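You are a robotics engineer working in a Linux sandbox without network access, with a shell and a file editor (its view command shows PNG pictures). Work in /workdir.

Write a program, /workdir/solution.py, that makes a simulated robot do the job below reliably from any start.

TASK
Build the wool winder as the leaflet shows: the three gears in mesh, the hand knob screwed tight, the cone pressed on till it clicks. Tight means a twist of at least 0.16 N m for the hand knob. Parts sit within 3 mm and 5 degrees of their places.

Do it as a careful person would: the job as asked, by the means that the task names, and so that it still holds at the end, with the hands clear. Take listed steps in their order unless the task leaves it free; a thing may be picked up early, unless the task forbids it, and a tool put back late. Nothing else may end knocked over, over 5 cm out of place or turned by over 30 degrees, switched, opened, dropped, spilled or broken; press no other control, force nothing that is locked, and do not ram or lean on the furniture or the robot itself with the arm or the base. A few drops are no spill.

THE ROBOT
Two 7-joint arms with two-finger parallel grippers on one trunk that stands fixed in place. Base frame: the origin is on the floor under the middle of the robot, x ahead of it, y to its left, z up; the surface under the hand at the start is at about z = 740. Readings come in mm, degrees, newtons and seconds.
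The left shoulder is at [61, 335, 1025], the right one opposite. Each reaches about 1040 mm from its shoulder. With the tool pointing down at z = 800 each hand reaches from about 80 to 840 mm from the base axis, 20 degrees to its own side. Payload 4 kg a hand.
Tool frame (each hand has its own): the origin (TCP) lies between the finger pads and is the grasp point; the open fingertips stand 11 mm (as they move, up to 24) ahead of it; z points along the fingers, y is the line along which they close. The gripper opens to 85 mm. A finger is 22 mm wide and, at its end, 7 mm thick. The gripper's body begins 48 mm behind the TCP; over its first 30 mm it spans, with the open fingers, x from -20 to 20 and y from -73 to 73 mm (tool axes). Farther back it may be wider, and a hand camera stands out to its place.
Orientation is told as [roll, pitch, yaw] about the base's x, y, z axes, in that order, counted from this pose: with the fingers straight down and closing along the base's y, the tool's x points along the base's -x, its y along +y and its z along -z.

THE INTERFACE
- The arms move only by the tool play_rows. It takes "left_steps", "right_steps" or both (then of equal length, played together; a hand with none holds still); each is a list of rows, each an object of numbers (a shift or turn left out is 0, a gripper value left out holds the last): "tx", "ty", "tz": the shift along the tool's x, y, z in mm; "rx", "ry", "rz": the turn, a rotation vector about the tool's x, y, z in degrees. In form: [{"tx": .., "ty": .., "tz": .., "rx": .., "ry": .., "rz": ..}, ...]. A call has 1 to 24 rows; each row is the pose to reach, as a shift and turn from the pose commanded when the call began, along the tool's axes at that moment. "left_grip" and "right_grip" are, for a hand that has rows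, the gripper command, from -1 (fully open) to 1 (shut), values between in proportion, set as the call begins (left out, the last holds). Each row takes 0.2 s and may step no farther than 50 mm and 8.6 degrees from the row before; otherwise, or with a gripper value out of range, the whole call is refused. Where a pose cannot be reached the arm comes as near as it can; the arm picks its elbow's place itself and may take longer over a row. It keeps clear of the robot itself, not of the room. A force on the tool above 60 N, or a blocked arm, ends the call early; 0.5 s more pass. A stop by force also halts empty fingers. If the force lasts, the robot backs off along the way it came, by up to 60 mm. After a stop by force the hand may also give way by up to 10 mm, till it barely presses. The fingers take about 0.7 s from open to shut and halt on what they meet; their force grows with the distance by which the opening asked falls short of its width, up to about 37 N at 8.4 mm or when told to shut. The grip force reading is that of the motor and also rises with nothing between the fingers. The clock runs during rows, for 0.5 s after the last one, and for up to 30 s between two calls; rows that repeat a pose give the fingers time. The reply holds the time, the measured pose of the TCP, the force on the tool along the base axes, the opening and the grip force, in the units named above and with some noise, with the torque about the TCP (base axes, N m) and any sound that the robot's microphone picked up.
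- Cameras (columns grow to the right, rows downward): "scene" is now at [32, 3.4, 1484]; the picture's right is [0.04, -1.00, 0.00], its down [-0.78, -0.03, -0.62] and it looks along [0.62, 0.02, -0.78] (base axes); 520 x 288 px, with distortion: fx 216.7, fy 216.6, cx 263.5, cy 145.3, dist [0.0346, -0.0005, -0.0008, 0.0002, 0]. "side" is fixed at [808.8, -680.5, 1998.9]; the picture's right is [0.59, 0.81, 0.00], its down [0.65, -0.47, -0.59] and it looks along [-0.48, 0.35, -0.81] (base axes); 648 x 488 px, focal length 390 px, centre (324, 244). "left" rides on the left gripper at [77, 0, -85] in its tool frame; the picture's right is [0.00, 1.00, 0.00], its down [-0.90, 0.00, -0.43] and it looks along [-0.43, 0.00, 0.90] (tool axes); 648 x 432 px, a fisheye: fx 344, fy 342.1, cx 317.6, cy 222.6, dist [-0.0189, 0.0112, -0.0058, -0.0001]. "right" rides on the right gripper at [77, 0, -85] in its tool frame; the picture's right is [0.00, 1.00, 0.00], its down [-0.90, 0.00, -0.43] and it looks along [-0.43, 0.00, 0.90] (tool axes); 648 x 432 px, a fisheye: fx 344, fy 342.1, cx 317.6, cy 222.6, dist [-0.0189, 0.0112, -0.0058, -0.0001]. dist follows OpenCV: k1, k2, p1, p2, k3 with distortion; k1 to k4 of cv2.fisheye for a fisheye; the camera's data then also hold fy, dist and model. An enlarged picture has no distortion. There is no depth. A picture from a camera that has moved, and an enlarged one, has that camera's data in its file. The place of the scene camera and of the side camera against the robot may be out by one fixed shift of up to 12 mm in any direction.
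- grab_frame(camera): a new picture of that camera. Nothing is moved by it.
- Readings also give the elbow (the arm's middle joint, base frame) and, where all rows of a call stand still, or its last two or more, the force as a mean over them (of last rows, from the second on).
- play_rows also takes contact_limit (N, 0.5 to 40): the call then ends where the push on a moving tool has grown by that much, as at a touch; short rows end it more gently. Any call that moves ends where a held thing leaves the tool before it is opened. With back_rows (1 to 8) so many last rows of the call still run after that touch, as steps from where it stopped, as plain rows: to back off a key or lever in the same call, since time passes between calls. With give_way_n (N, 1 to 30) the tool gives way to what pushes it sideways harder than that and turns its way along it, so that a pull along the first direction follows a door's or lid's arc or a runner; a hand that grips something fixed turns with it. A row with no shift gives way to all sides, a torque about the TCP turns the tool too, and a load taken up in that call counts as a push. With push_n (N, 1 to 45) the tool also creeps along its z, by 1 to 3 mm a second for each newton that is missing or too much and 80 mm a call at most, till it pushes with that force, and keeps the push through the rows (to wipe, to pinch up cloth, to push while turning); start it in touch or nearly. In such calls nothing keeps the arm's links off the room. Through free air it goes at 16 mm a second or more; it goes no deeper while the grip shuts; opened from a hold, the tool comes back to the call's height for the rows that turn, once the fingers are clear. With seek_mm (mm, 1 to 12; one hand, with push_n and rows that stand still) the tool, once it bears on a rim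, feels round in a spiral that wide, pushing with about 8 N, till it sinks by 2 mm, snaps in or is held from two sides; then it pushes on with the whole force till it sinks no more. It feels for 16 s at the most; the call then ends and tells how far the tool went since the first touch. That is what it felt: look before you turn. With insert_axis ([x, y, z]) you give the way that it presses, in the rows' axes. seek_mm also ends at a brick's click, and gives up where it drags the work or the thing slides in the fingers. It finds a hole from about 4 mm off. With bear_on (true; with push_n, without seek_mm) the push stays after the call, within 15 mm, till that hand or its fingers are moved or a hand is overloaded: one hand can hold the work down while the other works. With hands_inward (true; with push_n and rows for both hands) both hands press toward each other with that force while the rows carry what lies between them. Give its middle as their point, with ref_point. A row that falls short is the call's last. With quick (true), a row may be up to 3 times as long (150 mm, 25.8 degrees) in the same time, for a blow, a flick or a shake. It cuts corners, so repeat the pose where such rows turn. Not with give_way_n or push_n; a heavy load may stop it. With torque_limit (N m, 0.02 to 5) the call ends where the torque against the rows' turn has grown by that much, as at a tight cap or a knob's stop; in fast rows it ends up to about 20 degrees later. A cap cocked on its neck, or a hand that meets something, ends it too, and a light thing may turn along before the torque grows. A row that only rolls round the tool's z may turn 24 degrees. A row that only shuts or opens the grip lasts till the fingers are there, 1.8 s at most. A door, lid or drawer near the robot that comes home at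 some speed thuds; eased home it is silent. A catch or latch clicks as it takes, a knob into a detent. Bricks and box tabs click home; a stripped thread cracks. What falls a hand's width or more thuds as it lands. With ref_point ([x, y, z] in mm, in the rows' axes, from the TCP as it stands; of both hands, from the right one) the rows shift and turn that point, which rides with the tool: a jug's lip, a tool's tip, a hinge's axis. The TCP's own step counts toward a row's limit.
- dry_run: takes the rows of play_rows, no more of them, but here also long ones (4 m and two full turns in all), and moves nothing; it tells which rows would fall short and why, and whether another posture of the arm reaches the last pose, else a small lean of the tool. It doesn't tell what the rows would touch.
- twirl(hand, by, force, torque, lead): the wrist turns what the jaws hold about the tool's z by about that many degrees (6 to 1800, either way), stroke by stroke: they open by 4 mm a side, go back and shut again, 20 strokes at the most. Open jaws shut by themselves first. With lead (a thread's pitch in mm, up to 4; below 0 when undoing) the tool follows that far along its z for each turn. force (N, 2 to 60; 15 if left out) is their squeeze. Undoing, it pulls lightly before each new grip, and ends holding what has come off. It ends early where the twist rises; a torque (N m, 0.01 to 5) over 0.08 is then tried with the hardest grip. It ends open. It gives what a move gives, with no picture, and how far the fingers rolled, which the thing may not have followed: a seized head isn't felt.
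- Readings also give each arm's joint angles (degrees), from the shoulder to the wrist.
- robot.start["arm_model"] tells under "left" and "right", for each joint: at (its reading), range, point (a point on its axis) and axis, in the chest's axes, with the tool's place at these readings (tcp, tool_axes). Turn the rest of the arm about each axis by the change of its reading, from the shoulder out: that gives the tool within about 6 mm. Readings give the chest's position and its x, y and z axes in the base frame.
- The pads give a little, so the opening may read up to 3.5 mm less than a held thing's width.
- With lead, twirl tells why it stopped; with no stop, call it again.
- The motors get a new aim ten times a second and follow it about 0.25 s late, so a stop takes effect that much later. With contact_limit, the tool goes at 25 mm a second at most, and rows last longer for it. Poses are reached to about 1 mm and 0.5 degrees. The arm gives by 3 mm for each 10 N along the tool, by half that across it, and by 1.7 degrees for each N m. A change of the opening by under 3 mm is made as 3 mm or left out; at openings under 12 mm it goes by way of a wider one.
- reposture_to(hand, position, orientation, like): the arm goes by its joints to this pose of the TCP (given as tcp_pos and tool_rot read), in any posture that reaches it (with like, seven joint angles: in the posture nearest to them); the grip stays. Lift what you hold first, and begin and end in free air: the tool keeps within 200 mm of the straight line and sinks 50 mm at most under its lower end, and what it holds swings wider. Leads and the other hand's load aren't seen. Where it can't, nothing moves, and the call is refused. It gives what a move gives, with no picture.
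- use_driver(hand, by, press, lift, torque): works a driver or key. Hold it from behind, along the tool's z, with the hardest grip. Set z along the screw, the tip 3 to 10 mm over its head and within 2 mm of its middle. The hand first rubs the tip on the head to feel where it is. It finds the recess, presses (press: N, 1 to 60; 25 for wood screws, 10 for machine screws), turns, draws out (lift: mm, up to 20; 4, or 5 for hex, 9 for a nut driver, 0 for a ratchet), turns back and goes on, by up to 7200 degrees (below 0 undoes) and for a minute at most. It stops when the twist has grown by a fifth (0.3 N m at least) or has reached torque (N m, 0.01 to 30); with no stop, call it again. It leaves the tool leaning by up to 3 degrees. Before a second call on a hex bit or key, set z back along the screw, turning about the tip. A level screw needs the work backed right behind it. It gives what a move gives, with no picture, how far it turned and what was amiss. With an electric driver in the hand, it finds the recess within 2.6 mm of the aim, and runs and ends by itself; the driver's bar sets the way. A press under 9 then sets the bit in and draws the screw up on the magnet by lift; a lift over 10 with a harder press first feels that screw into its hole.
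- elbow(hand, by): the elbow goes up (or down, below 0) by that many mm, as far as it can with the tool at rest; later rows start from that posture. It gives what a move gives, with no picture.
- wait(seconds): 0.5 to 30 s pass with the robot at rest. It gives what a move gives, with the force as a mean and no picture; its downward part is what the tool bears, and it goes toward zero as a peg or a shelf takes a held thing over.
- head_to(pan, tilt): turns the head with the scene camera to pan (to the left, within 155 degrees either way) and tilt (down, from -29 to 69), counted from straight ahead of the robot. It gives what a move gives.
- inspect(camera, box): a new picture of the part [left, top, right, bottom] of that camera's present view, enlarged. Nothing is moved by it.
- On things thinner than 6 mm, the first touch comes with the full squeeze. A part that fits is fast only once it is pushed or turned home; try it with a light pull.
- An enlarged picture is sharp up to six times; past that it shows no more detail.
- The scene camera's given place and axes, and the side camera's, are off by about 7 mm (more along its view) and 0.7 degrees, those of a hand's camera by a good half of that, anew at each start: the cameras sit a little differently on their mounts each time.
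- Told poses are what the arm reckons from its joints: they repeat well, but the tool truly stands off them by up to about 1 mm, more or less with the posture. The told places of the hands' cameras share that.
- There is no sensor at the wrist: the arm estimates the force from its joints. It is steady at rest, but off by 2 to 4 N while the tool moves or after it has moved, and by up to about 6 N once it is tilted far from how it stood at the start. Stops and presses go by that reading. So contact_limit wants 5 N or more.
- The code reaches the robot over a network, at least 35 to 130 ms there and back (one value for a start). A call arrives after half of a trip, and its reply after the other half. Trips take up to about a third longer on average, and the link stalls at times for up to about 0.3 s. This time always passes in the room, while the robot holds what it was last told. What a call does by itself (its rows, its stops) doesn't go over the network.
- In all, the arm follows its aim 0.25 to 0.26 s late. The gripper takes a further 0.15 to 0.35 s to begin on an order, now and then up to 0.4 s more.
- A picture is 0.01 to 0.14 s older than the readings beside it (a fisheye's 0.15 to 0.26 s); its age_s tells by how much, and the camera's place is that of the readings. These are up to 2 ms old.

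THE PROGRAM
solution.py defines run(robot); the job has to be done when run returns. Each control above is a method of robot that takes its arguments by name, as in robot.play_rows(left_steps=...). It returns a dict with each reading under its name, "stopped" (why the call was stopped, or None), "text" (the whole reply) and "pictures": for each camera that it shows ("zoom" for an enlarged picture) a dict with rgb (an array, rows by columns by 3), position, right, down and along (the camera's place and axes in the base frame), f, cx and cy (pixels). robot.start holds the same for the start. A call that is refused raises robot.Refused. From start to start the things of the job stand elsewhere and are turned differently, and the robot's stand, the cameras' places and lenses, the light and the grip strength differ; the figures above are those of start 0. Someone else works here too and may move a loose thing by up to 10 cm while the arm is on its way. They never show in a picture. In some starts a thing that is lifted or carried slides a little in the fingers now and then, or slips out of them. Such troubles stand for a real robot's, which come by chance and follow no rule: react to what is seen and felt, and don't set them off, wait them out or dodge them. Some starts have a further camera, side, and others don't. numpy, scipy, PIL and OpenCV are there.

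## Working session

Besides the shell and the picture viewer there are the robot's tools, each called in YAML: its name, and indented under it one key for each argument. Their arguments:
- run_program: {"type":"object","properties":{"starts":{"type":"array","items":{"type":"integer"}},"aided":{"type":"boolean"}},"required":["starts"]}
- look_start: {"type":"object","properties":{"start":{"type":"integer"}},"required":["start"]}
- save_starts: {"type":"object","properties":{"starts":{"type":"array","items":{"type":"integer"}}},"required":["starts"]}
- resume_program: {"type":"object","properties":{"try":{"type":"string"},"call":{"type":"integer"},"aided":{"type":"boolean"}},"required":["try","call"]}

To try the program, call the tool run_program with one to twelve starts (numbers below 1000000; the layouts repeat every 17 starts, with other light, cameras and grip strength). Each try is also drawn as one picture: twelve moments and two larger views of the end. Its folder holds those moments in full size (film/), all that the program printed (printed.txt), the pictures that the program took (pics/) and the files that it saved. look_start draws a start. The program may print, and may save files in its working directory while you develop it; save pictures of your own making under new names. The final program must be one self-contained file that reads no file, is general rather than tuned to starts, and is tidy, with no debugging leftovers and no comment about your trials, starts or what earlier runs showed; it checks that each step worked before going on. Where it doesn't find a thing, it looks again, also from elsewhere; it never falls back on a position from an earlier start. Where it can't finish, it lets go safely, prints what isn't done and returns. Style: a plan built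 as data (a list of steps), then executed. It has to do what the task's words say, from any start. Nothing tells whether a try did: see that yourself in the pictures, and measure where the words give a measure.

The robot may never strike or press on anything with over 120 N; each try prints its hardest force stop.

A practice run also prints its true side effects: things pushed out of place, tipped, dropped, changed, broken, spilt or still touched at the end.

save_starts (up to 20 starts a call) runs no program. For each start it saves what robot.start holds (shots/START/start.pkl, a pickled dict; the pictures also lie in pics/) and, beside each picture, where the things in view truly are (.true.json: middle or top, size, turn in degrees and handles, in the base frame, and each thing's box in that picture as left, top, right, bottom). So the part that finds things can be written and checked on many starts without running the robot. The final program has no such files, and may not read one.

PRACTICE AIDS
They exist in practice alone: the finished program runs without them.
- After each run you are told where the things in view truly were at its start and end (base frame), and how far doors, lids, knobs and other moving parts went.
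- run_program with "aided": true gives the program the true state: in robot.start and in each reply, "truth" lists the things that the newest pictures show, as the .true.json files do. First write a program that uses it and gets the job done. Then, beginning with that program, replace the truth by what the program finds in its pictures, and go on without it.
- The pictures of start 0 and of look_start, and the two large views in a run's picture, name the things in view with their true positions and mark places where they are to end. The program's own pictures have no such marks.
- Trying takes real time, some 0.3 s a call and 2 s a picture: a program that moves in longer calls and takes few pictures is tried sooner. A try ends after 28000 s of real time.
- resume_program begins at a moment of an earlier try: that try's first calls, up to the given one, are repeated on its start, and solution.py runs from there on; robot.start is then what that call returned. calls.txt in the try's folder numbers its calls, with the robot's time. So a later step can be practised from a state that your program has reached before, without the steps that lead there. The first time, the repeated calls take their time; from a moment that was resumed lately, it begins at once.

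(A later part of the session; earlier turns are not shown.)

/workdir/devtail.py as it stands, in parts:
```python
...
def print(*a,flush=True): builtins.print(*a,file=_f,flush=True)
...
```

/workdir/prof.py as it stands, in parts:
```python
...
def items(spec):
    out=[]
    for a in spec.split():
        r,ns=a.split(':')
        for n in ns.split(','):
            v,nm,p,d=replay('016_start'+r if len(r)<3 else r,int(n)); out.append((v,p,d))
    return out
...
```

run_program:
  starts: [200,201,202,203,204,205,206,207,208,209,210,211]

```text
start 200: the program ran to its end; ended at 654 s after 240 calls; force stops 0; side effects: none; picture: runs/029_start200/film.png
truly, at the start (base frame, mm): winder base middle [569.0, -167.0, 779.0], turned -18.0 degrees; large crank gear middle [677.0, 222.0, 769.0], turned -169.0 degrees; idler gear middle [557.0, 242.0, 760.0], turned -63.0 degrees; spindle gear middle [619.0, 84.0, 778.0], turned 39.0 degrees; thrust ring middle [638.0, -435.0, 757.0], turned -95.0 degrees; platter middle [700.0, -345.0, 758.0], turned -95.0 degrees; yarn guide middle [707.0, -446.0, 790.0], turned -95.0 degrees; hand knob middle [545.0, -382.0, 756.0], turned -166.0 degrees; winding cone middle [586.0, -330.0, 793.0], turned -95.0 degrees; gear board middle [621.0, 165.0, 744.0], turned -90.0 degrees; winder parts board middle [642.0, -380.0, 752.0], turned -95.0 degrees
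truly, at the end (base frame, mm): winder base middle [570.0, -168.0, 779.0], turned -18.0 degrees; large crank gear middle [505.0, -146.0, 777.0], turned -18.0 degrees; idler gear middle [577.0, -170.0, 768.0], turned 69.0 degrees; spindle gear middle [610.0, -181.0, 786.0], turned 21.0 degrees; thrust ring middle [505.0, -146.0, 800.0], turned -54.0 degrees; platter middle [610.0, -182.0, 795.0], turned -68.0 degrees; yarn guide middle [673.0, -202.0, 797.0], turned -99.0 degrees; hand knob middle [505.0, -146.0, 812.0], turned -139.0 degrees; winding cone middle [610.0, -181.0, 850.0], turned -83.0 degrees
crank gear: in place
idler gear: in place
spindle gear: in place
thrust ring: in place
hand knob: in place
platter: in place
winding cone: in place
yarn guide: in place

start 201: the program ran to its end; ended at 665 s after 249 calls; force stops 0; side effects: none; picture: runs/029_start201/film.png
truly, at the start (base frame, mm): winder base middle [535.0, -64.0, 779.0], turned -162.0 degrees; large crank gear middle [654.0, 305.0, 769.0], turned 13.0 degrees; idler gear middle [481.0, 269.0, 760.0], turned -110.0 degrees; spindle gear middle [511.0, 180.0, 778.0], turned -89.0 degrees; thrust ring middle [590.0, -380.0, 757.0], turned -90.0 degrees; platter middle [659.0, -225.0, 757.0], turned 47.0 degrees; yarn guide middle [486.0, -462.0, 750.0], turned -15.0 degrees; hand knob middle [418.0, -338.0, 748.0], turned 4.0 degrees; winding cone middle [507.0, -255.0, 764.0], turned 89.0 degrees; winder parts board middle [590.0, -325.0, 752.0], turned -90.0 degrees; gear board middle [580.0, 226.0, 744.0], turned -89.0 degrees
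truly, at the end (base frame, mm): winder base middle [535.0, -64.0, 779.0], turned -162.0 degrees; large crank gear middle [599.0, -42.0, 777.0], turned -162.0 degrees; idler gear middle [528.0, -66.0, 768.0], turned -147.0 degrees; spindle gear middle [494.0, -77.0, 786.0], turned -128.0 degrees; platter middle [494.0, -78.0, 795.0], turned 65.0 degrees; yarn guide middle [431.0, -99.0, 797.0], turned 175.0 degrees; hand knob middle [600.0, -42.0, 812.0], turned 7.0 degrees; winding cone middle [494.0, -77.0, 850.0], turned -55.0 degrees; winder parts board middle [590.0, -325.0, 752.0], turned -90.0 degrees
crank gear: in place
idler gear: in place
spindle gear: in place
thrust ring: in place
hand knob: in place
platter: in place
winding cone: in place
yarn guide: in place

start 202: the program ran to its end; ended at 785 s after 295 calls; force stops 0; side effects: none; picture: runs/029_start202/film.png
truly, at the start (base frame, mm): winder base middle [523.0, 97.0, 779.0], turned 80.0 degrees; large crank gear middle [652.0, 445.0, 769.0], turned -40.0 degrees; idler gear middle [485.0, 451.0, 760.0], turned 107.0 degrees; spindle gear middle [513.0, 285.0, 778.0], turned -164.0 degrees; thrust ring middle [565.0, -241.0, 757.0], turned -83.0 degrees; platter middle [608.0, -141.0, 758.0], turned -83.0 degrees; yarn guide middle [614.0, -244.0, 789.0], turned 148.0 degrees; hand knob middle [514.0, -273.0, 756.0], turned -40.0 degrees; winding cone middle [498.0, -157.0, 764.0], turned -40.0 degrees; winder parts board middle [559.0, -187.0, 752.0], turned -83.0 degrees; gear board middle [584.0, 359.0, 744.0], turned -90.0 degrees; wool winder leaflet middle [842.0, 10.0, 873.0], turned -82.0 degrees
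truly, at the end (base frame, mm): winder base middle [523.0, 97.0, 779.0], turned 80.0 degrees; large crank gear middle [510.0, 30.0, 777.0], turned 79.0 degrees; idler gear middle [524.0, 104.0, 768.0], turned 67.0 degrees; spindle gear middle [530.0, 139.0, 786.0], turned -172.0 degrees; thrust ring middle [510.0, 30.0, 800.0], turned -80.0 degrees; platter middle [530.0, 139.0, 795.0], turned -66.0 degrees; yarn guide middle [542.0, 205.0, 797.0], turned 36.0 degrees; hand knob middle [511.0, 30.0, 812.0], turned -34.0 degrees; winding cone middle [530.0, 139.0, 850.0], turned 144.0 degrees; gear board middle [584.0, 359.0, 744.0], turned -90.0 degrees
crank gear: in place
idler gear: in place
spindle gear: in place
thrust ring: in place
hand knob: in place
platter: in place
winding cone: in place
yarn guide: the right hand was stopped on its way: stopped in row 17 (right hand): the held thing left the tool; the commanded pose is now the measured one
yarn guide: in place

start 203: the program ran to its end; ended at 693 s after 265 calls; force stops 0; side effects: none; picture: runs/029_start203/film.png
truly, at the start (base frame, mm): winder base middle [734.0, 43.0, 779.0], turned -82.0 degrees; large crank gear middle [738.0, 301.0, 769.0], turned 126.0 degrees; idler gear middle [605.0, 340.0, 760.0], turned 79.0 degrees; spindle gear middle [608.0, 241.0, 778.0], turned -19.0 degrees; thrust ring middle [704.0, -290.0, 757.0], turned -86.0 degrees; platter middle [729.0, -196.0, 758.0], turned 105.0 degrees; yarn guide middle [747.0, -323.0, 789.0], turned -6.0 degrees; hand knob middle [527.0, -236.0, 748.0], turned 123.0 degrees; winding cone middle [638.0, -194.0, 793.0], turned -86.0 degrees; winder parts board middle [701.0, -235.0, 752.0], turned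 -86.0 degrees
truly, at the end (base frame, mm): winder base middle [734.0, 43.0, 779.0], turned -82.0 degrees; large crank gear middle [725.0, 110.0, 777.0], turned -84.0 degrees; idler gear middle [735.0, 36.0, 768.0], turned 115.0 degrees; spindle gear middle [740.0, 1.0, 786.0], turned -88.0 degrees; thrust ring middle [725.0, 110.0, 800.0], turned 8.0 degrees; platter middle [740.0, 0.0, 795.0], turned 112.0 degrees; yarn guide middle [749.0, -66.0, 797.0], turned 55.0 degrees; hand knob middle [725.0, 111.0, 812.0], turned 161.0 degrees; winding cone middle [740.0, 1.0, 850.0], turned -108.0 degrees
crank gear: in place
idler gear: in place
spindle gear: in place
thrust ring: in place
hand knob: in place
platter: in place
winding cone: in place
yarn guide: in place

start 204: the program ran to its end; ended at 656 s after 242 calls; force stops 0; side effects: none; picture: runs/029_start204/film.png
truly, at the start (base frame, mm): winder base middle [567.0, -51.0, 779.0], turned 41.0 degrees; large crank gear middle [701.0, 245.0, 769.0], turned 144.0 degrees; idler gear middle [555.0, 306.0, 759.0], turned 108.0 degrees; spindle gear middle [586.0, 195.0, 778.0], turned 18.0 degrees; thrust ring middle [655.0, -406.0, 757.0], turned -84.0 degrees; platter middle [650.0, -288.0, 758.0], turned 22.0 degrees; yarn guide middle [725.0, -404.0, 790.0], turned -84.0 degrees; hand knob middle [475.0, -365.0, 748.0], turned 139.0 degrees; winding cone middle [510.0, -284.0, 760.0], turned 85.0 degrees; winder parts board middle [649.0, -351.0, 752.0], turned -84.0 degrees; gear board middle [640.0, 205.0, 744.0], turned -90.0 degrees
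truly, at the end (base frame, mm): winder base middle [567.0, -51.0, 779.0], turned 41.0 degrees; large crank gear middle [516.0, -96.0, 777.0], turned 41.0 degrees; idler gear middle [573.0, -46.0, 768.0], turned 80.0 degrees; spindle gear middle [600.0, -23.0, 786.0], turned 6.0 degrees; thrust ring middle [517.0, -96.0, 800.0], turned -42.0 degrees; platter middle [600.0, -23.0, 795.0], turned 48.0 degrees; yarn guide middle [650.0, 21.0, 797.0], turned 48.0 degrees; hand knob middle [516.0, -96.0, 812.0], turned 164.0 degrees; winding cone middle [600.0, -23.0, 850.0], turned 111.0 degrees
crank gear: in place
idler gear: in place
spindle gear: in place
thrust ring: in place
hand knob: in place
platter: in place
winding cone: in place
yarn guide: in place

start 205: the program ran to its end; ended at 679 s after 260 calls; force stops 0; side effects: none; picture: runs/029_start205/film.png
truly, at the start (base frame, mm): winder base middle [562.0, -38.0, 779.0], turned 146.0 degrees; large crank gear middle [689.0, 298.0, 769.0], turned -106.0 degrees; idler gear middle [481.0, 358.0, 759.0], turned 82.0 degrees; spindle gear middle [544.0, 116.0, 770.0], turned 80.0 degrees; thrust ring middle [592.0, -341.0, 757.0], turned -89.0 degrees; platter middle [645.0, -245.0, 758.0], turned -89.0 degrees; yarn guide middle [664.0, -316.0, 789.0], turned -55.0 degrees; hand knob middle [429.0, -291.0, 748.0], turned 137.0 degrees; winding cone middle [536.0, -272.0, 764.0], turned -150.0 degrees; winder parts board middle [591.0, -286.0, 752.0], turned -89.0 degrees; gear board middle [595.0, 262.0, 744.0], turned -87.0 degrees
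truly, at the end (base frame, mm): winder base middle [563.0, -37.0, 779.0], turned 146.0 degrees; large crank gear middle [619.0, -76.0, 777.0], turned 146.0 degrees; idler gear middle [557.0, -34.0, 768.0], turned 4.0 degrees; spindle gear middle [527.0, -13.0, 786.0], turned 72.0 degrees; platter middle [527.0, -13.0, 795.0], turned -64.0 degrees; yarn guide middle [472.0, 24.0, 797.0], turned 61.0 degrees; hand knob middle [619.0, -76.0, 812.0], turned 117.0 degrees; winding cone middle [527.0, -13.0, 850.0], turned -98.0 degrees
crank gear: in place
idler gear: it is no longer where it was
idler gear: in place
spindle gear: in place
thrust ring: in place
hand knob: in place
platter: in place
winding cone: in place
yarn guide: in place

start 206: the program ran to its end; ended at 713 s after 260 calls; force stops 0; side effects: none; picture: runs/029_start206/film.png
truly, at the start (base frame, mm): winder base middle [580.0, 30.0, 779.0], turned 29.0 degrees; large crank gear middle [664.0, 338.0, 769.0], turned -78.0 degrees; idler gear middle [563.0, 331.0, 760.0], turned -10.0 degrees; spindle gear middle [605.0, 214.0, 778.0], turned 152.0 degrees; thrust ring middle [640.0, -280.0, 757.0], turned -90.0 degrees; platter middle [696.0, -163.0, 758.0], turned -132.0 degrees; yarn guide middle [697.0, -377.0, 750.0], turned -51.0 degrees; hand knob middle [485.0, -253.0, 748.0], turned 148.0 degrees; winding cone middle [554.0, -195.0, 764.0], turned 42.0 degrees; winder parts board middle [640.0, -225.0, 752.0], turned -90.0 degrees; gear board middle [629.0, 310.0, 744.0], turned -78.0 degrees
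truly, at the end (base frame, mm): winder base middle [580.0, 30.0, 779.0], turned 29.0 degrees; large crank gear middle [520.0, -3.0, 777.0], turned 29.0 degrees; idler gear middle [586.0, 33.0, 768.0], turned -35.0 degrees; spindle gear middle [618.0, 50.0, 786.0], turned 132.0 degrees; thrust ring middle [520.0, -4.0, 800.0], turned -62.0 degrees; platter middle [618.0, 50.0, 795.0], turned -122.0 degrees; yarn guide middle [676.0, 83.0, 797.0], turned -142.0 degrees; hand knob middle [520.0, -3.0, 812.0], turned 163.0 degrees; winding cone middle [618.0, 50.0, 850.0], turned -45.0 degrees
crank gear: in place
idler gear: in place
spindle gear: in place
thrust ring: in place
hand knob: in place
platter: in place
winding cone: in place
yarn guide: in place

start 207: the program ran to its end; ended at 673 s after 249 calls; force stops 0; side effects: none; picture: runs/029_start207/film.png
truly, at the start (base frame, mm): winder base middle [592.0, -68.0, 779.0], turned 155.0 degrees; large crank gear middle [721.0, 293.0, 769.0], turned 164.0 degrees; idler gear middle [533.0, 259.0, 760.0], turned -98.0 degrees; spindle gear middle [584.0, 136.0, 778.0], turned -137.0 degrees; thrust ring middle [640.0, -380.0, 757.0], turned -90.0 degrees; platter middle [672.0, -268.0, 758.0], turned 94.0 degrees; yarn guide middle [600.0, -461.0, 749.0], turned -19.0 degrees; hand knob middle [465.0, -372.0, 748.0], turned 68.0 degrees; winding cone middle [555.0, -283.0, 764.0], turned 82.0 degrees; winder parts board middle [640.0, -325.0, 752.0], turned -90.0 degrees; gear board middle [643.0, 227.0, 744.0], turned -84.0 degrees
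truly, at the end (base frame, mm): winder base middle [592.0, -68.0, 779.0], turned 155.0 degrees; large crank gear middle [653.0, -97.0, 777.0], turned 155.0 degrees; idler gear middle [586.0, -65.0, 768.0], turned -114.0 degrees; spindle gear middle [553.0, -50.0, 786.0], turned -134.0 degrees; platter middle [553.0, -50.0, 795.0], turned 128.0 degrees; yarn guide middle [492.0, -22.0, 797.0], turned -17.0 degrees; hand knob middle [653.0, -97.0, 812.0], turned 81.0 degrees; winding cone middle [553.0, -50.0, 850.0], turned -43.0 degrees
crank gear: in place
idler gear: in place
spindle gear: in place
thrust ring: in place
hand knob: in place
platter: in place
winding cone: in place
yarn guide: in place

start 208: the program ran to its end; ended at 659 s after 249 calls; force stops 0; side effects: none; picture: runs/029_start208/film.png
truly, at the start (base frame, mm): winder base middle [580.0, -85.0, 779.0], turned 2.0 degrees; large crank gear middle [732.0, 287.0, 769.0], turned -80.0 degrees; idler gear middle [547.0, 298.0, 760.0], turned 52.0 degrees; spindle gear middle [594.0, 41.0, 753.0], turned -171.0 degrees; thrust ring middle [640.0, -380.0, 757.0], turned -90.0 degrees; platter middle [695.0, -285.0, 758.0], turned -90.0 degrees; yarn guide middle [651.0, -418.0, 789.0], turned 1.0 degrees; hand knob middle [501.0, -339.0, 748.0], turned 34.0 degrees; winding cone middle [551.0, -268.0, 764.0], turned 157.0 degrees; winder parts board middle [640.0, -325.0, 752.0], turned -90.0 degrees; gear board middle [640.0, 202.0, 744.0], turned -92.0 degrees; wool winder leaflet middle [898.0, -56.0, 873.0], turned -90.0 degrees
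truly, at the end (base frame, mm): winder base middle [579.0, -85.0, 779.0], turned 2.0 degrees; large crank gear middle [511.0, -87.0, 777.0], turned 2.0 degrees; idler gear middle [587.0, -84.0, 768.0], turned 16.0 degrees; spindle gear middle [623.0, -83.0, 786.0], turned -144.0 degrees; platter middle [623.0, -83.0, 795.0], turned -57.0 degrees; yarn guide middle [690.0, -81.0, 797.0], turned 78.0 degrees; hand knob middle [511.0, -87.0, 812.0], turned 50.0 degrees; winding cone middle [623.0, -83.0, 850.0], turned -60.0 degrees
crank gear: in place
idler gear: in place
spindle gear: in place
thrust ring: in place
hand knob: in place
platter: in place
winding cone: in place
yarn guide: in place

start 209: the program ran to its end; ended at 669 s after 259 calls; force stops 0; side effects: none; picture: runs/029_start209/film.png
truly, at the start (base frame, mm): winder base middle [617.0, 25.0, 779.0], turned 153.0 degrees; large crank gear middle [697.0, 285.0, 769.0], turned 149.0 degrees; idler gear middle [540.0, 291.0, 760.0], turned 76.0 degrees; spindle gear middle [669.0, 166.0, 770.0], turned -11.0 degrees; thrust ring middle [664.0, -282.0, 757.0], turned -89.0 degrees; platter middle [705.0, -200.0, 758.0], turned 62.0 degrees; yarn guide middle [707.0, -305.0, 789.0], turned -69.0 degrees; hand knob middle [476.0, -259.0, 748.0], turned 128.0 degrees; winding cone middle [562.0, -169.0, 764.0], turned -173.0 degrees; gear board middle [641.0, 312.0, 744.0], turned -90.0 degrees; winder parts board middle [662.0, -227.0, 752.0], turned -89.0 degrees; wool winder leaflet middle [917.0, 38.0, 873.0], turned -91.0 degrees
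truly, at the end (base frame, mm): winder base middle [617.0, 25.0, 779.0], turned 153.0 degrees; large crank gear middle [677.0, -5.0, 777.0], turned 153.0 degrees; idler gear middle [611.0, 29.0, 768.0], turned 65.0 degrees; spindle gear middle [579.0, 44.0, 786.0], turned -27.0 degrees; thrust ring middle [678.0, -6.0, 800.0], turned -91.0 degrees; platter middle [579.0, 44.0, 795.0], turned 95.0 degrees; yarn guide middle [519.0, 75.0, 797.0], turned -5.0 degrees; hand knob middle [677.0, -5.0, 812.0], turned 122.0 degrees; winding cone middle [579.0, 44.0, 850.0], turned 75.0 degrees
crank gear: in place
idler gear: in place
spindle gear: it has slipped out of the fingers
spindle gear: in place
thrust ring: in place
hand knob: in place
platter: in place
winding cone: in place
yarn guide: in place

start 210: the program ran to its end; ended at 667 s after 246 calls; force stops 0; side effects: none; picture: runs/029_start210/film.png
truly, at the start (base frame, mm): winder base middle [559.0, 62.0, 779.0], turned -166.0 degrees; large crank gear middle [740.0, 359.0, 769.0], turned 113.0 degrees; idler gear middle [614.0, 348.0, 760.0], turned -36.0 degrees; spindle gear middle [610.0, 277.0, 778.0], turned 101.0 degrees; thrust ring middle [640.0, -280.0, 757.0], turned -90.0 degrees; platter middle [695.0, -185.0, 758.0], turned -90.0 degrees; yarn guide middle [651.0, -329.0, 781.0], turned -141.0 degrees; hand knob middle [492.0, -260.0, 748.0], turned 3.0 degrees; winding cone middle [491.0, -150.0, 760.0], turned 102.0 degrees; winder parts board middle [640.0, -225.0, 752.0], turned -90.0 degrees; gear board middle [638.0, 302.0, 744.0], turned -84.0 degrees
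truly, at the end (base frame, mm): winder base middle [559.0, 62.0, 779.0], turned -166.0 degrees; large crank gear middle [625.0, 79.0, 777.0], turned -165.0 degrees; idler gear middle [552.0, 60.0, 768.0], turned -78.0 degrees; spindle gear middle [518.0, 52.0, 786.0], turned 89.0 degrees; thrust ring middle [625.0, 79.0, 800.0], turned -75.0 degrees; platter middle [518.0, 52.0, 795.0], turned -61.0 degrees; yarn guide middle [453.0, 35.0, 797.0], turned 128.0 degrees; hand knob middle [625.0, 79.0, 812.0], turned 15.0 degrees; winding cone middle [518.0, 52.0, 850.0], turned -34.0 degrees
crank gear: in place
idler gear: in place
spindle gear: in place
thrust ring: in place
hand knob: in place
platter: in place
winding cone: in place
yarn guide: in place

start 211: the program ran to its end; ended at 715 s after 262 calls; force stops 0; side effects: none; picture: runs/029_start211/film.png
truly, at the start (base frame, mm): winder base middle [536.0, -8.0, 779.0], turned 177.0 degrees; large crank gear middle [666.0, 360.0, 769.0], turned 18.0 degrees; idler gear middle [515.0, 407.0, 759.0], turned 56.0 degrees; spindle gear middle [538.0, 235.0, 778.0], turned 3.0 degrees; thrust ring middle [590.0, -280.0, 757.0], turned -90.0 degrees; platter middle [607.0, -157.0, 758.0], turned -19.0 degrees; yarn guide middle [705.0, -314.0, 755.0], turned 23.0 degrees; hand knob middle [426.0, -259.0, 748.0], turned -124.0 degrees; winding cone middle [425.0, -148.0, 756.0], turned -67.0 degrees; gear board middle [603.0, 320.0, 744.0], turned -80.0 degrees; winder parts board middle [590.0, -225.0, 752.0], turned -90.0 degrees; wool winder leaflet middle [869.0, 125.0, 873.0], turned -90.0 degrees
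truly, at the end (base frame, mm): winder base middle [536.0, -8.0, 779.0], turned 177.0 degrees; large crank gear middle [604.0, -12.0, 777.0], turned 177.0 degrees; idler gear middle [529.0, -8.0, 768.0], turned -17.0 degrees; spindle gear middle [493.0, -5.0, 786.0], turned -39.0 degrees; thrust ring middle [604.0, -12.0, 800.0], turned -73.0 degrees; platter middle [493.0, -5.0, 795.0], turned 11.0 degrees; yarn guide middle [426.0, -1.0, 797.0], turned -128.0 degrees; hand knob middle [604.0, -12.0, 812.0], turned -125.0 degrees; winding cone middle [493.0, -5.0, 850.0], turned -48.0 degrees
crank gear: in place
idler gear: in place
spindle gear: in place
thrust ring: in place
hand knob: it is no longer where it was
hand knob: in place
platter: in place
winding cone: in place
yarn guide: in place
```

```bash
cd /workdir && ls runs/029_start200 runs/029_start200/film && head -5 runs/029_start200/calls.txt | cut -c1-400 && grep -n -i "twirl\|click\|snap\|torque" runs/029_start200/calls.txt | cut -c1-300 | head -40
```

```text
runs/029_start200:
calls.txt
film
film.png
pics
printed.txt
solution.py

runs/029_start200/film:
00_0s.png
01_28s.png
02_48s.png
03_73s.png
04_106s.png
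05_139s.png
06_181s.png
07_229s.png
08_287s.png
09_336s.png
10_538s.png
11_654s.png
1 1.6 s play_rows
2 2.8 s play_rows
3 7.5 s play_rows
4 12.2 s play_rows
5 13.3 s play_rows
163:163 376.8 s twirl
165:165 436.8 s twirl
167:167 485.4 s twirl
169:169 537.7 s twirl
```

View /workdir/runs/029_start202/film.png

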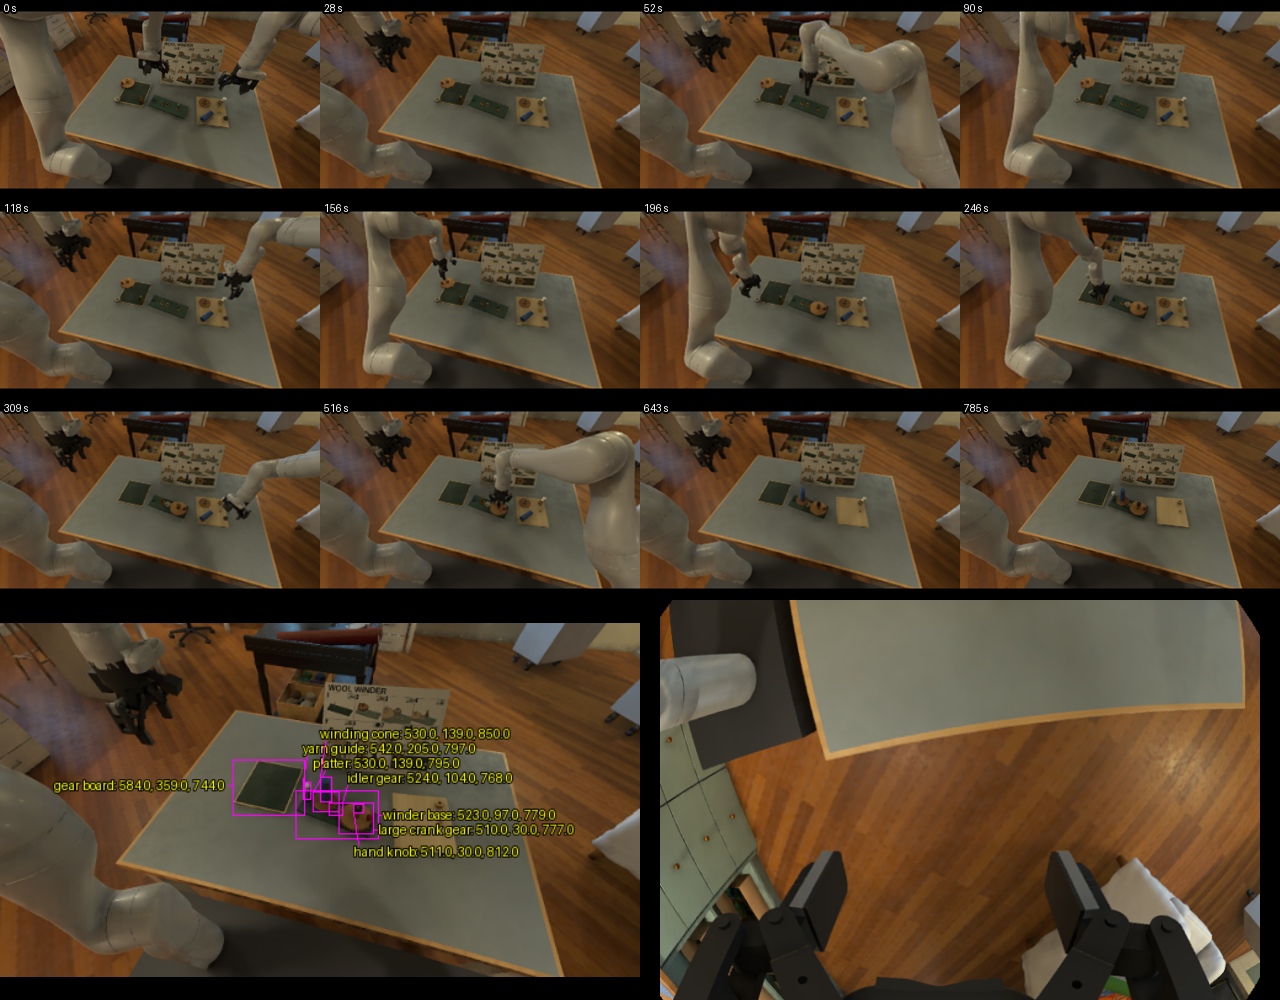

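```bash
cd /workdir && grep -n -i "twirl\|TIGHT\|click\|snap" solution.py; cat > /tmp/chk.py <<'E'
import numpy as np
D={
200:((570,-168,-18),[(505,-146,777),(577,-170,768),(610,-181,786),(505,-146,812),(610,-182,795),(610,-181,850),(673,-202,797)]),
201:((535,-64,-162),[(599,-42,777),(528,-66,768),(494,-77,786),(600,-42,812),(494,-78,795),(494,-77,850),(431,-99,797)]),
202:((523,97,80),[(510,30,777),(524,104,768),(530,139,786),(511,30,812),(530,139,795),(530,139,850),(542,205,797)]),
203:((734,43,-82),[(725,110,777),(735,36,768),(740,1,786),(725,111,812),(740,0,795),(740,1,850),(749,-66,797)]),
204:((567,-51,41),[(516,-96,777),(573,-46,768),(600,-23,786),(516,-96,812),(600,-23,795),(600,-23,850),(650,21,797)]),
205:((563,-37,146),[(619,-76,777),(557,-34,768),(527,-13,786),(619,-76,812),(527,-13,795),(527,-13,850),(472,24,797)]),
206:((580,30,29),[(520,-3,777),(586,33,768),(618,50,786),(520,-3,812),(618,50,795),(618,50,850),(676,83,797)]),
207:((592,-68,155),[(653,-97,777),(586,-65,768),(553,-50,786),(653,-97,812),(553,-50,795),(553,-50,850),(492,-22,797)]),
208:((579,-85,2),[(511,-87,777),(587,-84,768),(623,-83,786),(511,-87,812),(623,-83,795),(623,-83,850),(690,-81,797)]),
209:((617,25,153),[(677,-5,777),(611,29,768),(579,44,786),(677,-5,812),(579,44,795),(579,44,850),(519,75,797)]),
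210:((559,62,-166),[(625,79,777),(552,60,768),(518,52,786),(625,79,812),(518,52,795),(518,52,850),(453,35,797)]),
211:((536,-8,177),[(604,-12,777),(529,-8,768),(493,-5,786),(604,-12,812),(493,-5,795),(493,-5,850),(426,-1,797)])}
X=[-67.5,7.5,43.5,-67.5,43.5,43.5,110.5];Z=[777,768,786,812,795,850,797]
for s,((x,y,a),P) in D.items():
    c,n=np.cos(np.radians(a)),np.sin(np.radians(a))
    print(s,[round(float(np.linalg.norm(np.array(p)-[x+c*u,y+n*u,z])),1) for p,u,z in zip(P,X,Z)])
E
python3 /tmp/chk.py
```

```text
1161:    def twirl(self, **arguments):
1162:        reply = self.link.call("twirl", hand=self.side, **arguments)
1834:                    tight = 0.7 * (around.room(cloud, 6) < 0.3) + abs(24 - spare) / 20
1837:                                       cost + strain + tight + blind + effort(hand, tool)))
1859:            tight = 0.7 * (relief.room(tool(HAND_BODY.cloud), 30) < 20)
1861:            found.append((extra + strain + tight + blind, pose, tool))
2046:    Step("winding cone", "click"),
2049:THREAD, TIGHT = 1.25, 0.32
2341:            hand.twirl(by=-500, force=30, lead=-THREAD)
2347:            told = hand.twirl(by=600, force=22, torque=TIGHT, lead=THREAD)
2356:    def click(self, step, hand):
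2360:        def clicked():
2361:            return any("snap" in sound or "click" in sound for sound in sounds)
2365:            if clicked() or hand.force[2] > 54:
2372:        if clicked():
2375:            print(f"{step.part}: pressed on three times, but no click was heard")
200 [1.4, 0.3, 1.4, 1.4, 1.5, 1.4, 2.1]
201 [1.2, 0.3, 0.6, 1.4, 0.7, 0.6, 1.4]
202 [1.4, 0.5, 1.0, 0.6, 1.0, 1.0, 0.8]
203 [0.4, 0.4, 1.1, 1.2, 0.1, 1.1, 0.6]
204 [0.7, 0.3, 0.6, 0.7, 0.6, 0.6, 0.6]
205 [1.3, 1.2, 0.3, 1.3, 0.3, 0.3, 1.0]
206 [1.0, 0.8, 1.1, 1.0, 1.1, 1.1, 0.9]
207 [0.5, 0.8, 0.6, 0.5, 0.6, 0.6, 0.7]
208 [0.6, 0.9, 0.7, 0.6, 0.7, 0.7, 0.6]
209 [0.7, 0.9, 1.1, 0.7, 1.1, 1.1, 0.5]
210 [0.8, 0.3, 1.3, 0.8, 1.3, 1.3, 1.2]
211 [0.8, 0.6, 0.8, 0.8, 0.8, 0.8, 1.3]
```

```bash
cd /workdir && sed -n 2030,2407p solution.py
```

```text
@dataclass(frozen=True)
class Step:
    """One picture of the leaflet: a part, how it is made fast, and the gear that it meshes with."""
    part: str
    fixing: str
    meshes: str = ""


PLAN = [
    Step("crank gear", "slide"),
    Step("idler gear", "slide", meshes="crank gear"),
    Step("spindle gear", "slide", meshes="idler gear"),
    Step("thrust ring", "slide"),
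    Step("hand knob", "screw"),
    Step("platter", "slide"),
    Step("winding cone", "click"),
    Step("yarn guide", "slide"),
]
THREAD, TIGHT = 1.25, 0.32


class Planner:
    """Chooses how to take a part, and where to bring it."""

    def __init__(self, bench, finder):
        self.bench, self.finder = bench, finder

    def seatings(self, step):
        """The poses in which a part may go on, each with a cost; gears' teeth fall between their mates'."""
        bench, count = self.bench, SHAPES[step.part].teeth
        if step.meshes:
            mate = (bench.places["base"].inverse() * bench.places[step.meshes]).yaw * SHAPES[step.meshes].teeth / 360
            yaws = 180 + (np.arange(count) - mate + 0.5) * 360 / count
        else:
            yaws = np.arange(0, 360, 15.0)
        if step.part == "crank gear":
            return [(1.5 * (yaw != 0) + abs(yaw) / 40, bench.seat_of(step.part, yaw))
                    for yaw in wrap(yaws) if abs(yaw) <= 105]
        return [(0.0, bench.seat_of(step.part, yaw)) for yaw in yaws]

    def ways_on(self, step, hand, held, width):
        """The ways in which a part that is held so goes to its place."""
        if step.fixing == "screw" and (lean_of(held) > 5 or np.hypot(*held(UP * 8)[:2]) > 2.5):
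            return []
        part = PARTS[step.part]
        return releases(self.bench, hand, step.part, held, width, self.seatings(step), part.entry - part.seat + 25)

    def rests(self, name, origin, axes, shared):
        """Poses on free, level places near a point, each with a cost; shared places are in reach of both hands."""
        bench, shape = self.bench, SHAPES[name]
        relief, seat = bench.relief(name), bench.seat_of(name).p
        reach = np.hypot(*((shape.cloud - shape.middle) @ axes.T)[:, :2].T).max()
        places = grid(220, 420, TABLE, 20) + (560, 0, 0)
        places = places[self.finder.survey.on_table(places, reach + 45)]
        floors = relief.under(places, reach + 24)
        level = np.all([relief.under(places + (reach + 6) * heading(a), 2) > floors - 1 for a in range(0, 360, 45)], 0)
        free, found = level & (floors < TABLE + BOARD + 1), []
        for place, floor in zip(places[free], floors[free]):
            strains = [min(hand.strain(Pose(place + UP * 40, attitude(yaw))) for yaw in (0, 90, 180, 270))
                       for hand in bench.hands]
            crowded = relief.under(place, reach + 60) > floor + 12
            detour = np.linalg.norm((place - origin)[:2]) / 200 + np.linalg.norm(place - seat) / 600
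            found.append((detour + min(strains) + 0.5 * crowded + 2 * (shared and max(strains) > 0.8), place, floor))
        kept = []
        for cost, place, floor in sorted(found, key=lambda f: f[0]):
            if len(kept) < 8 and all(np.linalg.norm(place - other) > 55 for _, other, _ in kept):
                kept.append((cost, place, floor))
        drops = (0, 3, 7) if shape.height < 26 else (0,)
        return [(cost + drop / 2, resting(shape, turn(UP * yaw) @ axes, place, floor + drop))
                for cost, place, floor in kept for yaw in range(0, 360, 30) for drop in drops]

    def ways_down(self, name, hand, held, width, rests):
        return releases(self.bench, hand, name, held, width + 12, rests, 60)

    def resting_axes(self, name):
        """A part is set down upright unless it would hardly stand."""
        return turn((0, PARTS[name].leans[0][0], 0)) if name == "yarn guide" else np.eye(3)

    def best_grasp(self, name, pose, ways):
        best, known = (math.inf, None), {}
        for grasp in grasps(self.bench, name, pose):
            if grasp.cost > best[0] or len(known) > 150:
                break
            key = (grasp.hand.side, grasp.kind, round(grasp.part.yaw) if name == "crank gear" else 0)
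            if key not in known:
                known[key] = ways(grasp)
            if known[key] and grasp.cost + known[key][0][0] < best[0]:
                best = (grasp.cost + known[key][0][0], grasp)
        return best[1]

    def direct_grasp(self, step, pose):
        """The best grasp with which a part goes from a pose straight to its place, or None."""
        return self.best_grasp(step.part, pose, lambda g: self.ways_on(step, g.hand, g.part, g.width))

    def moving_grasp(self, name, axes):
        """The best grasp with which a part can be set down elsewhere with these axes, or None."""
        pose = self.bench.places[name]
        rests = self.rests(name, pose.p, axes, shared=True)
        return self.best_grasp(name, pose, lambda g: self.ways_down(name, g.hand, g.part, g.width, rests))

    def any_grasp(self, step):
        """A direct grasp, or else one with which the part can be brought to a better place or hand; or None."""
        name, pose = step.part, self.bench.places[step.part]
        return (self.direct_grasp(step, pose) or self.moving_grasp(name, self.resting_axes(name))
                or self.best_grasp(name, pose, lambda g: meetings(self.bench, g.hand, name, g.part, g.width))
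                or self.moving_grasp(name, pose.R))

    def obstacle(self, name):
        """The nearest loose part that may be in the way of taking another, and a grasp to clear it away."""
        places = self.bench.places
        outline = cKDTree(places[name](SHAPES[name].cloud)[:, :2])
        gaps = {other: outline.query(pose(SHAPES[other].cloud)[:, :2])[0].min() for other, pose in places.items()
                if other in PARTS and other != name and other not in self.bench.built}
        for other in sorted(gaps, key=gaps.get):
            if grasp := gaps[other] < 60 and self.moving_grasp(other, places[other].R):
                return other, grasp
        self.bench.lose(name)
        self.finder.find_base()
        raise Trouble("no way to take it was found")

    def places_down(self, hand, axes, shared):
        """Poses in which the held part can be set down, the handiest first."""
        rests = self.rests(hand.holds, hand.carried.p, axes, shared)
        ways = self.ways_down(hand.holds, hand, hand.grasp, hand.width, rests)
        return [pose for _, pose, _ in sorted(ways, key=lambda way: way[0] + 2 * effort(hand, way[2]))]

    def better_place(self, step, hand):
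        """A pose in which to set the held part down, from which it goes straight to its place; or None."""
        for shared in (False, True):
            tried = []
            for pose in self.places_down(hand, self.resting_axes(step.part), shared):
                if len(tried) < 10 and all(np.linalg.norm(pose(UP * 30) - other) > 14 for other in tried):
                    tried.append(pose(UP * 30))
                    if self.direct_grasp(step, pose):
                        return pose
        return None

    def any_place(self, hand):
        """A pose in which to set the held part down, upright if that can be done."""
        for axes in (self.resting_axes(hand.holds), hand.carried.R, DOWNWARD @ hand.grasp.R):
            for pose in self.places_down(hand, axes, shared=False):
                return pose
        raise Trouble("no free place for it was found")

    def beside(self, hand, tool, mouth):
        """A pose, near the tool's if that can be, from which the camera sees past the held part to where it goes on."""
        relief, found = self.bench.relief(), []
        ring = mouth + np.array([r * heading(a) - UP * z
                                 for a in range(0, 360, 30) for r, z in ((8, 0), (16, 15), (32, 15))])
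        poses = [tool.shifted(heading(direction) * (SHAPES[hand.holds].radius + aside) + UP * 22)
                 for direction in range(0, 360, 45) for aside in (14, 36, 65, 95)]
        for pose in poses + [pose for _, pose in self.bench.vantages(hand, mouth, 240)]:
            pose = pose.shifted(UP * max(0, -relief.room_on_the_way(hand, pose)))
            view = hand.camera_at(pose)
            view.blockers = hand.blockers(pose)
            slant = angle_between(view.camera.p - mouth, UP)
            detour = np.linalg.norm(pose.p - tool.p) / 100 + math.sqrt(np.linalg.norm(turn_of(pose.R @ tool.R.T))) / 8
            cost = 8 * (1 - view.shows(ring, 50).mean()) + abs(slant - 15) / 40 + max(slant - 50, 0) / 6 + detour
            found.append((cost + 10 * (hand.strain(pose, 0.4) >= 1), pose))
        return min(found, key=lambda f: f[0])[1]


class Builder:
    """Carries out the steps."""

    ROUNDS = 18

    def __init__(self, robot):
        self.bench = Bench(robot)
        self.finder = Finder(self.bench)
        self.handler = Handler(self.bench, self.finder)
        self.planner = Planner(self.bench, self.finder)
        self.fast = set()
        self.pushes = 0

    def persist(self, what, move):
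        """Repeats a move, putting things right after any trouble, till it reports that all is done."""
        for _ in range(self.ROUNDS):
            try:
                if move():
                    return
            except SETBACKS as trouble:
                print(f"{what}: {trouble}")
                self.recover()
        raise Trouble(f"gave up on the {what}")

    def recover(self):
        """Notes what has left the fingers, and draws the hands up out of the way."""
        for hand in self.bench.hands:
            hand.troubles += 1
            if hand.holds and hand.empty:
                self.bench.last_seen[hand.holds] = hand.carried.p
                hand.holds = None
            if hand.pose.p[2] < ABOVE_PARTS + 30:
                hand.aim = hand.pose
                hand.rise(45)

    def advance(self, step):
        """Does the next thing that a step needs; tells whether it is complete."""
        bench, name = self.bench, step.part
        bench.rounds += 1
        for hand in bench.hands:
            if hand.holds == name:
                self.bring_on(step, hand)
                return False
        self.empty_hands()
        if name not in bench.places:
            self.finder.find(name)
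        height = bench.height_on_post(name)
        if height is not None and height < 3.2 and (step.fixing == "slide" or name in self.fast):
            bench.accept(name)
            return True
        grasp = self.planner.any_grasp(step)
        if grasp is None:
            height, (name, grasp) = None, self.planner.obstacle(name)
        self.handler.grip(name, grasp)
        if height is None:
            grasp.hand.rise(32, pace=8)
            self.handler.check_hold(grasp.hand)
        else:
            self.make_fast(step, grasp.hand)
        return False

    def bring_on(self, step, hand):
        """Takes the held part to its post, or else to where it can be taken in a better way."""
        planner, firm = self.planner, hand.sure and not hand.loose and hand.troubles < 3
        if ways := firm and planner.ways_on(step, hand, hand.grasp, hand.width):
            self.bring_over(step, hand, min(ways, key=lambda way: way[0] + effort(hand, way[2]))[1])
            self.make_fast(step, hand)
        elif place := hand.sure and planner.better_place(step, hand):
            self.handler.put_down(hand, place)
        elif ways := firm and meetings(self.bench, hand, step.part, hand.grasp, hand.width):
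            self.handler.pass_over(hand, *ways[0][1:])
        else:
            self.handler.put_down(hand, planner.any_place(hand))

    def bring_over(self, step, hand, seating):
        """Brings the held part to just over its post, after a fresh look at both."""
        bench, part = self.bench, PARTS[step.part]
        rise = UP * (part.entry - part.seat)
        tool = seating.shifted(rise) * hand.grasp.inverse()
        bench.travel(hand, self.planner.beside(hand, tool, seating.p + rise))
        if not self.finder.confirm_base(hand, seating.p + rise, step.meshes):
            self.finder.find_base()
            raise Trouble("the base did not show where it had been")
        if np.linalg.norm(turn_of(hand.aim.R @ tool.R.T)) > 5:
            bench.travel(hand, tool.shifted(UP * 45))
        self.handler.check_hold(hand)
        for attempt in range(3):
            seating = min((pose for _, pose in self.planner.seatings(step)),
                          key=lambda pose: np.linalg.norm(turn_of(pose.R @ hand.carried.R.T)))
            if not SHAPES[step.part].teeth:
                seating = Pose(seating.p, swing(hand.carried.axis, UP) @ hand.carried.R)
            if not hand.sure or hand.carried.tilt > 6:
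                raise Trouble("it has shifted in the fingers")
            over = seating.shifted(rise + UP * 8) * hand.grasp.inverse()
            if attempt == 0:
                hand.glide(over.shifted(UP * (hand.aim.p[2] - over.p[2])), pace=20, rest=0)
            hand.glide(over, pace=10)
            if self.handler.check_hold(hand) < 0.9:
                break

    def make_fast(self, step, hand):
        """Seats the part that is over or on its post, lets go, and looks at how it sits."""
        getattr(self, step.fixing)(step, hand)
        yaw = hand.carried.yaw - self.bench.places["base"].yaw
        self.handler.let_go(hand)
        self.bench.lose(step.part)
        self.finder.check_post(step.part, hand, yaw)

    def height(self, hand):
        """How far the held part's foot is above its seat."""
        return hand.carried.p[2] - self.bench.seat_of(hand.holds).p[2]

    def lower(self, hand, height, pace=2.5):
        """Lowers the held part till it bears on something, or to a little under a height."""
        hand.rise(height - 3.5 - self.height(hand), pace, contact_limit=7)
        if hand.empty:
            raise Trouble("it has slipped out of the fingers")
        if self.height(hand) < height - 3:
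            raise Trouble("it met no seat")

    def feel_in(self, hand):
        """Feels round for the post with the part that has caught on it."""
        hand.play([hand.aim] * 2, push_n=9, seek_mm=4, insert_axis=hand.down)

    def slide(self, step, hand, near=2.5):
        """Lowers a part on its post. One that stalls just short of its seat is left for the camera to judge."""
        part, pitch = PARTS[step.part], 360 / max(SHAPES[step.part].teeth, 1)
        twists, searches = [k * pitch / 6 for k in (1, -2, 3, -4, 5, -3)], 2
        while True:
            self.lower(hand, part.rest)
            if self.height(hand) < part.rest + near:
                return
            if step.meshes and self.height(hand) < 14 and twists:
                lifted = hand.aim.shifted(UP * 3.5)
                hand.play([lifted] * 2)
                hand.line(lifted.turned(turn(UP * twists.pop(0)), hand.carried.p))
            elif searches:
                searches -= 1
                self.feel_in(hand)
            elif self.height(hand) < min(part.rest + 7, part.entry - part.seat - 3):
                return
            else:
                raise Trouble("it does not go on")

    def screw(self, step, hand):
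        name = step.part
        if name in self.fast:
            self.fast.remove(name)
            hand.twirl(by=-500, force=30, lead=-THREAD)
            hand.set_gap(0)
        if self.height(hand) > PARTS[name].rest + 1.8:
            self.slide(step, hand)
        height = self.height(hand)
        for _ in range(6):
            told = hand.twirl(by=600, force=22, torque=TIGHT, lead=THREAD)
            if "twist" in told:
                self.fast.add(name)
            if told:
                return
            height = max(height - THREAD * 600 / 360, 0)
            centred = self.bench.seat_of(name).p + UP * (height + PARTS[name].tips[0] + fingertip(hand.width))
            hand.line(Pose(centred, swing(hand.aim.axis, -UP) @ hand.aim.R), pace=3, contact_limit=8)

    def click(self, step, hand):
        sounds = self.bench.link.sounds
        sounds.clear()

        def clicked():
            return any("snap" in sound or "click" in sound for sound in sounds)

        self.slide(step, hand, near=4.0)
        for force in (12, 18, 24, 30, 35, 40, 45, 50, 54, 58):
            if clicked() or hand.force[2] > 54:
                break
            if force <= 45:
                hand.play([hand.aim] * 8, push_n=force, insert_axis=hand.down)
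            else:
                hand.rise(-2.0, rest=5)
        self.pushes += 1
        if clicked():
            self.fast.add(step.part)
        elif self.pushes > 2:
            print(f"{step.part}: pressed on three times, but no click was heard")
            self.fast.add(step.part)
        for _ in range(8):
            if hand.force[2] > 8:
                hand.rise(0.15 * hand.force[2] + 0.5, pace=3)

    def empty_hands(self):
        for hand in self.bench.hands:
            if hand.holds:
                self.handler.put_down(hand, self.planner.any_place(hand))

    def clear(self):
        """Sets down whatever is still held, and takes both hands away from the work."""
        self.empty_hands()
        for hand in self.bench.hands:
            self.bench.stand_aside(hand)
        return True


def run(robot):
    builder = Builder(robot)
    try:
        builder.persist("survey", builder.finder.find_everything)
        for step in PLAN:
            builder.persist(step.part, lambda: builder.advance(step))
            print(f"{step.part}: in place")
    except Trouble as trouble:
        missing = [step.part for step in PLAN if step.part not in builder.bench.built]
        print(f"Stopped, {trouble}. Not done: {', '.join(missing)}.")
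    try:
        builder.persist("way out", builder.clear)
    except Trouble as trouble:
        print(f"The hands are not clear, {trouble}.")
```

```bash
cd /workdir && python3 - <<'E'
from PIL import Image, ImageDraw
import glob
ims=[]
for s in range(200,212):
    f=sorted(glob.glob(f'runs/029_start{s}/film/*.png'))[-1]
    im=Image.open(f).convert('RGB'); print(s,f,im.size)
    w,h=im.size
    im=im.crop((int(w*.25),int(h*.15),int(w*.8),int(h*.8))).resize((480,315),Image.LANCZOS)
    ImageDraw.Draw(im).text((4,4),str(s),fill='yellow')
    ims.append(im)
M=Image.new('RGB',(480*3,315*4))
for i,im in enumerate(ims): M.paste(im,(480*(i%3),315*(i//3)))
M.save('v/ends029.png')
E
ls runs/029_start202/pics | tail -12
```

```text
200 runs/029_start200/film/11_654s.png (640, 400)
201 runs/029_start201/film/11_665s.png (640, 400)
202 runs/029_start202/film/11_785s.png (640, 400)
203 runs/029_start203/film/11_693s.png (640, 400)
204 runs/029_start204/film/11_656s.png (640, 400)
205 runs/029_start205/film/11_679s.png (640, 400)
206 runs/029_start206/film/11_713s.png (640, 400)
207 runs/029_start207/film/11_673s.png (640, 400)
208 runs/029_start208/film/11_659s.png (640, 400)
209 runs/029_start209/film/11_669s.png (640, 400)
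210 runs/029_start210/film/11_667s.png (640, 400)
211 runs/029_start211/film/11_715s.png (640, 400)
314_zoom.json
314_zoom.png
317_zoom.json
317_zoom.png
320_zoom.json
320_zoom.png
321_zoom.json
321_zoom.png
324_zoom.json
324_zoom.png
338_zoom.json
338_zoom.png
```

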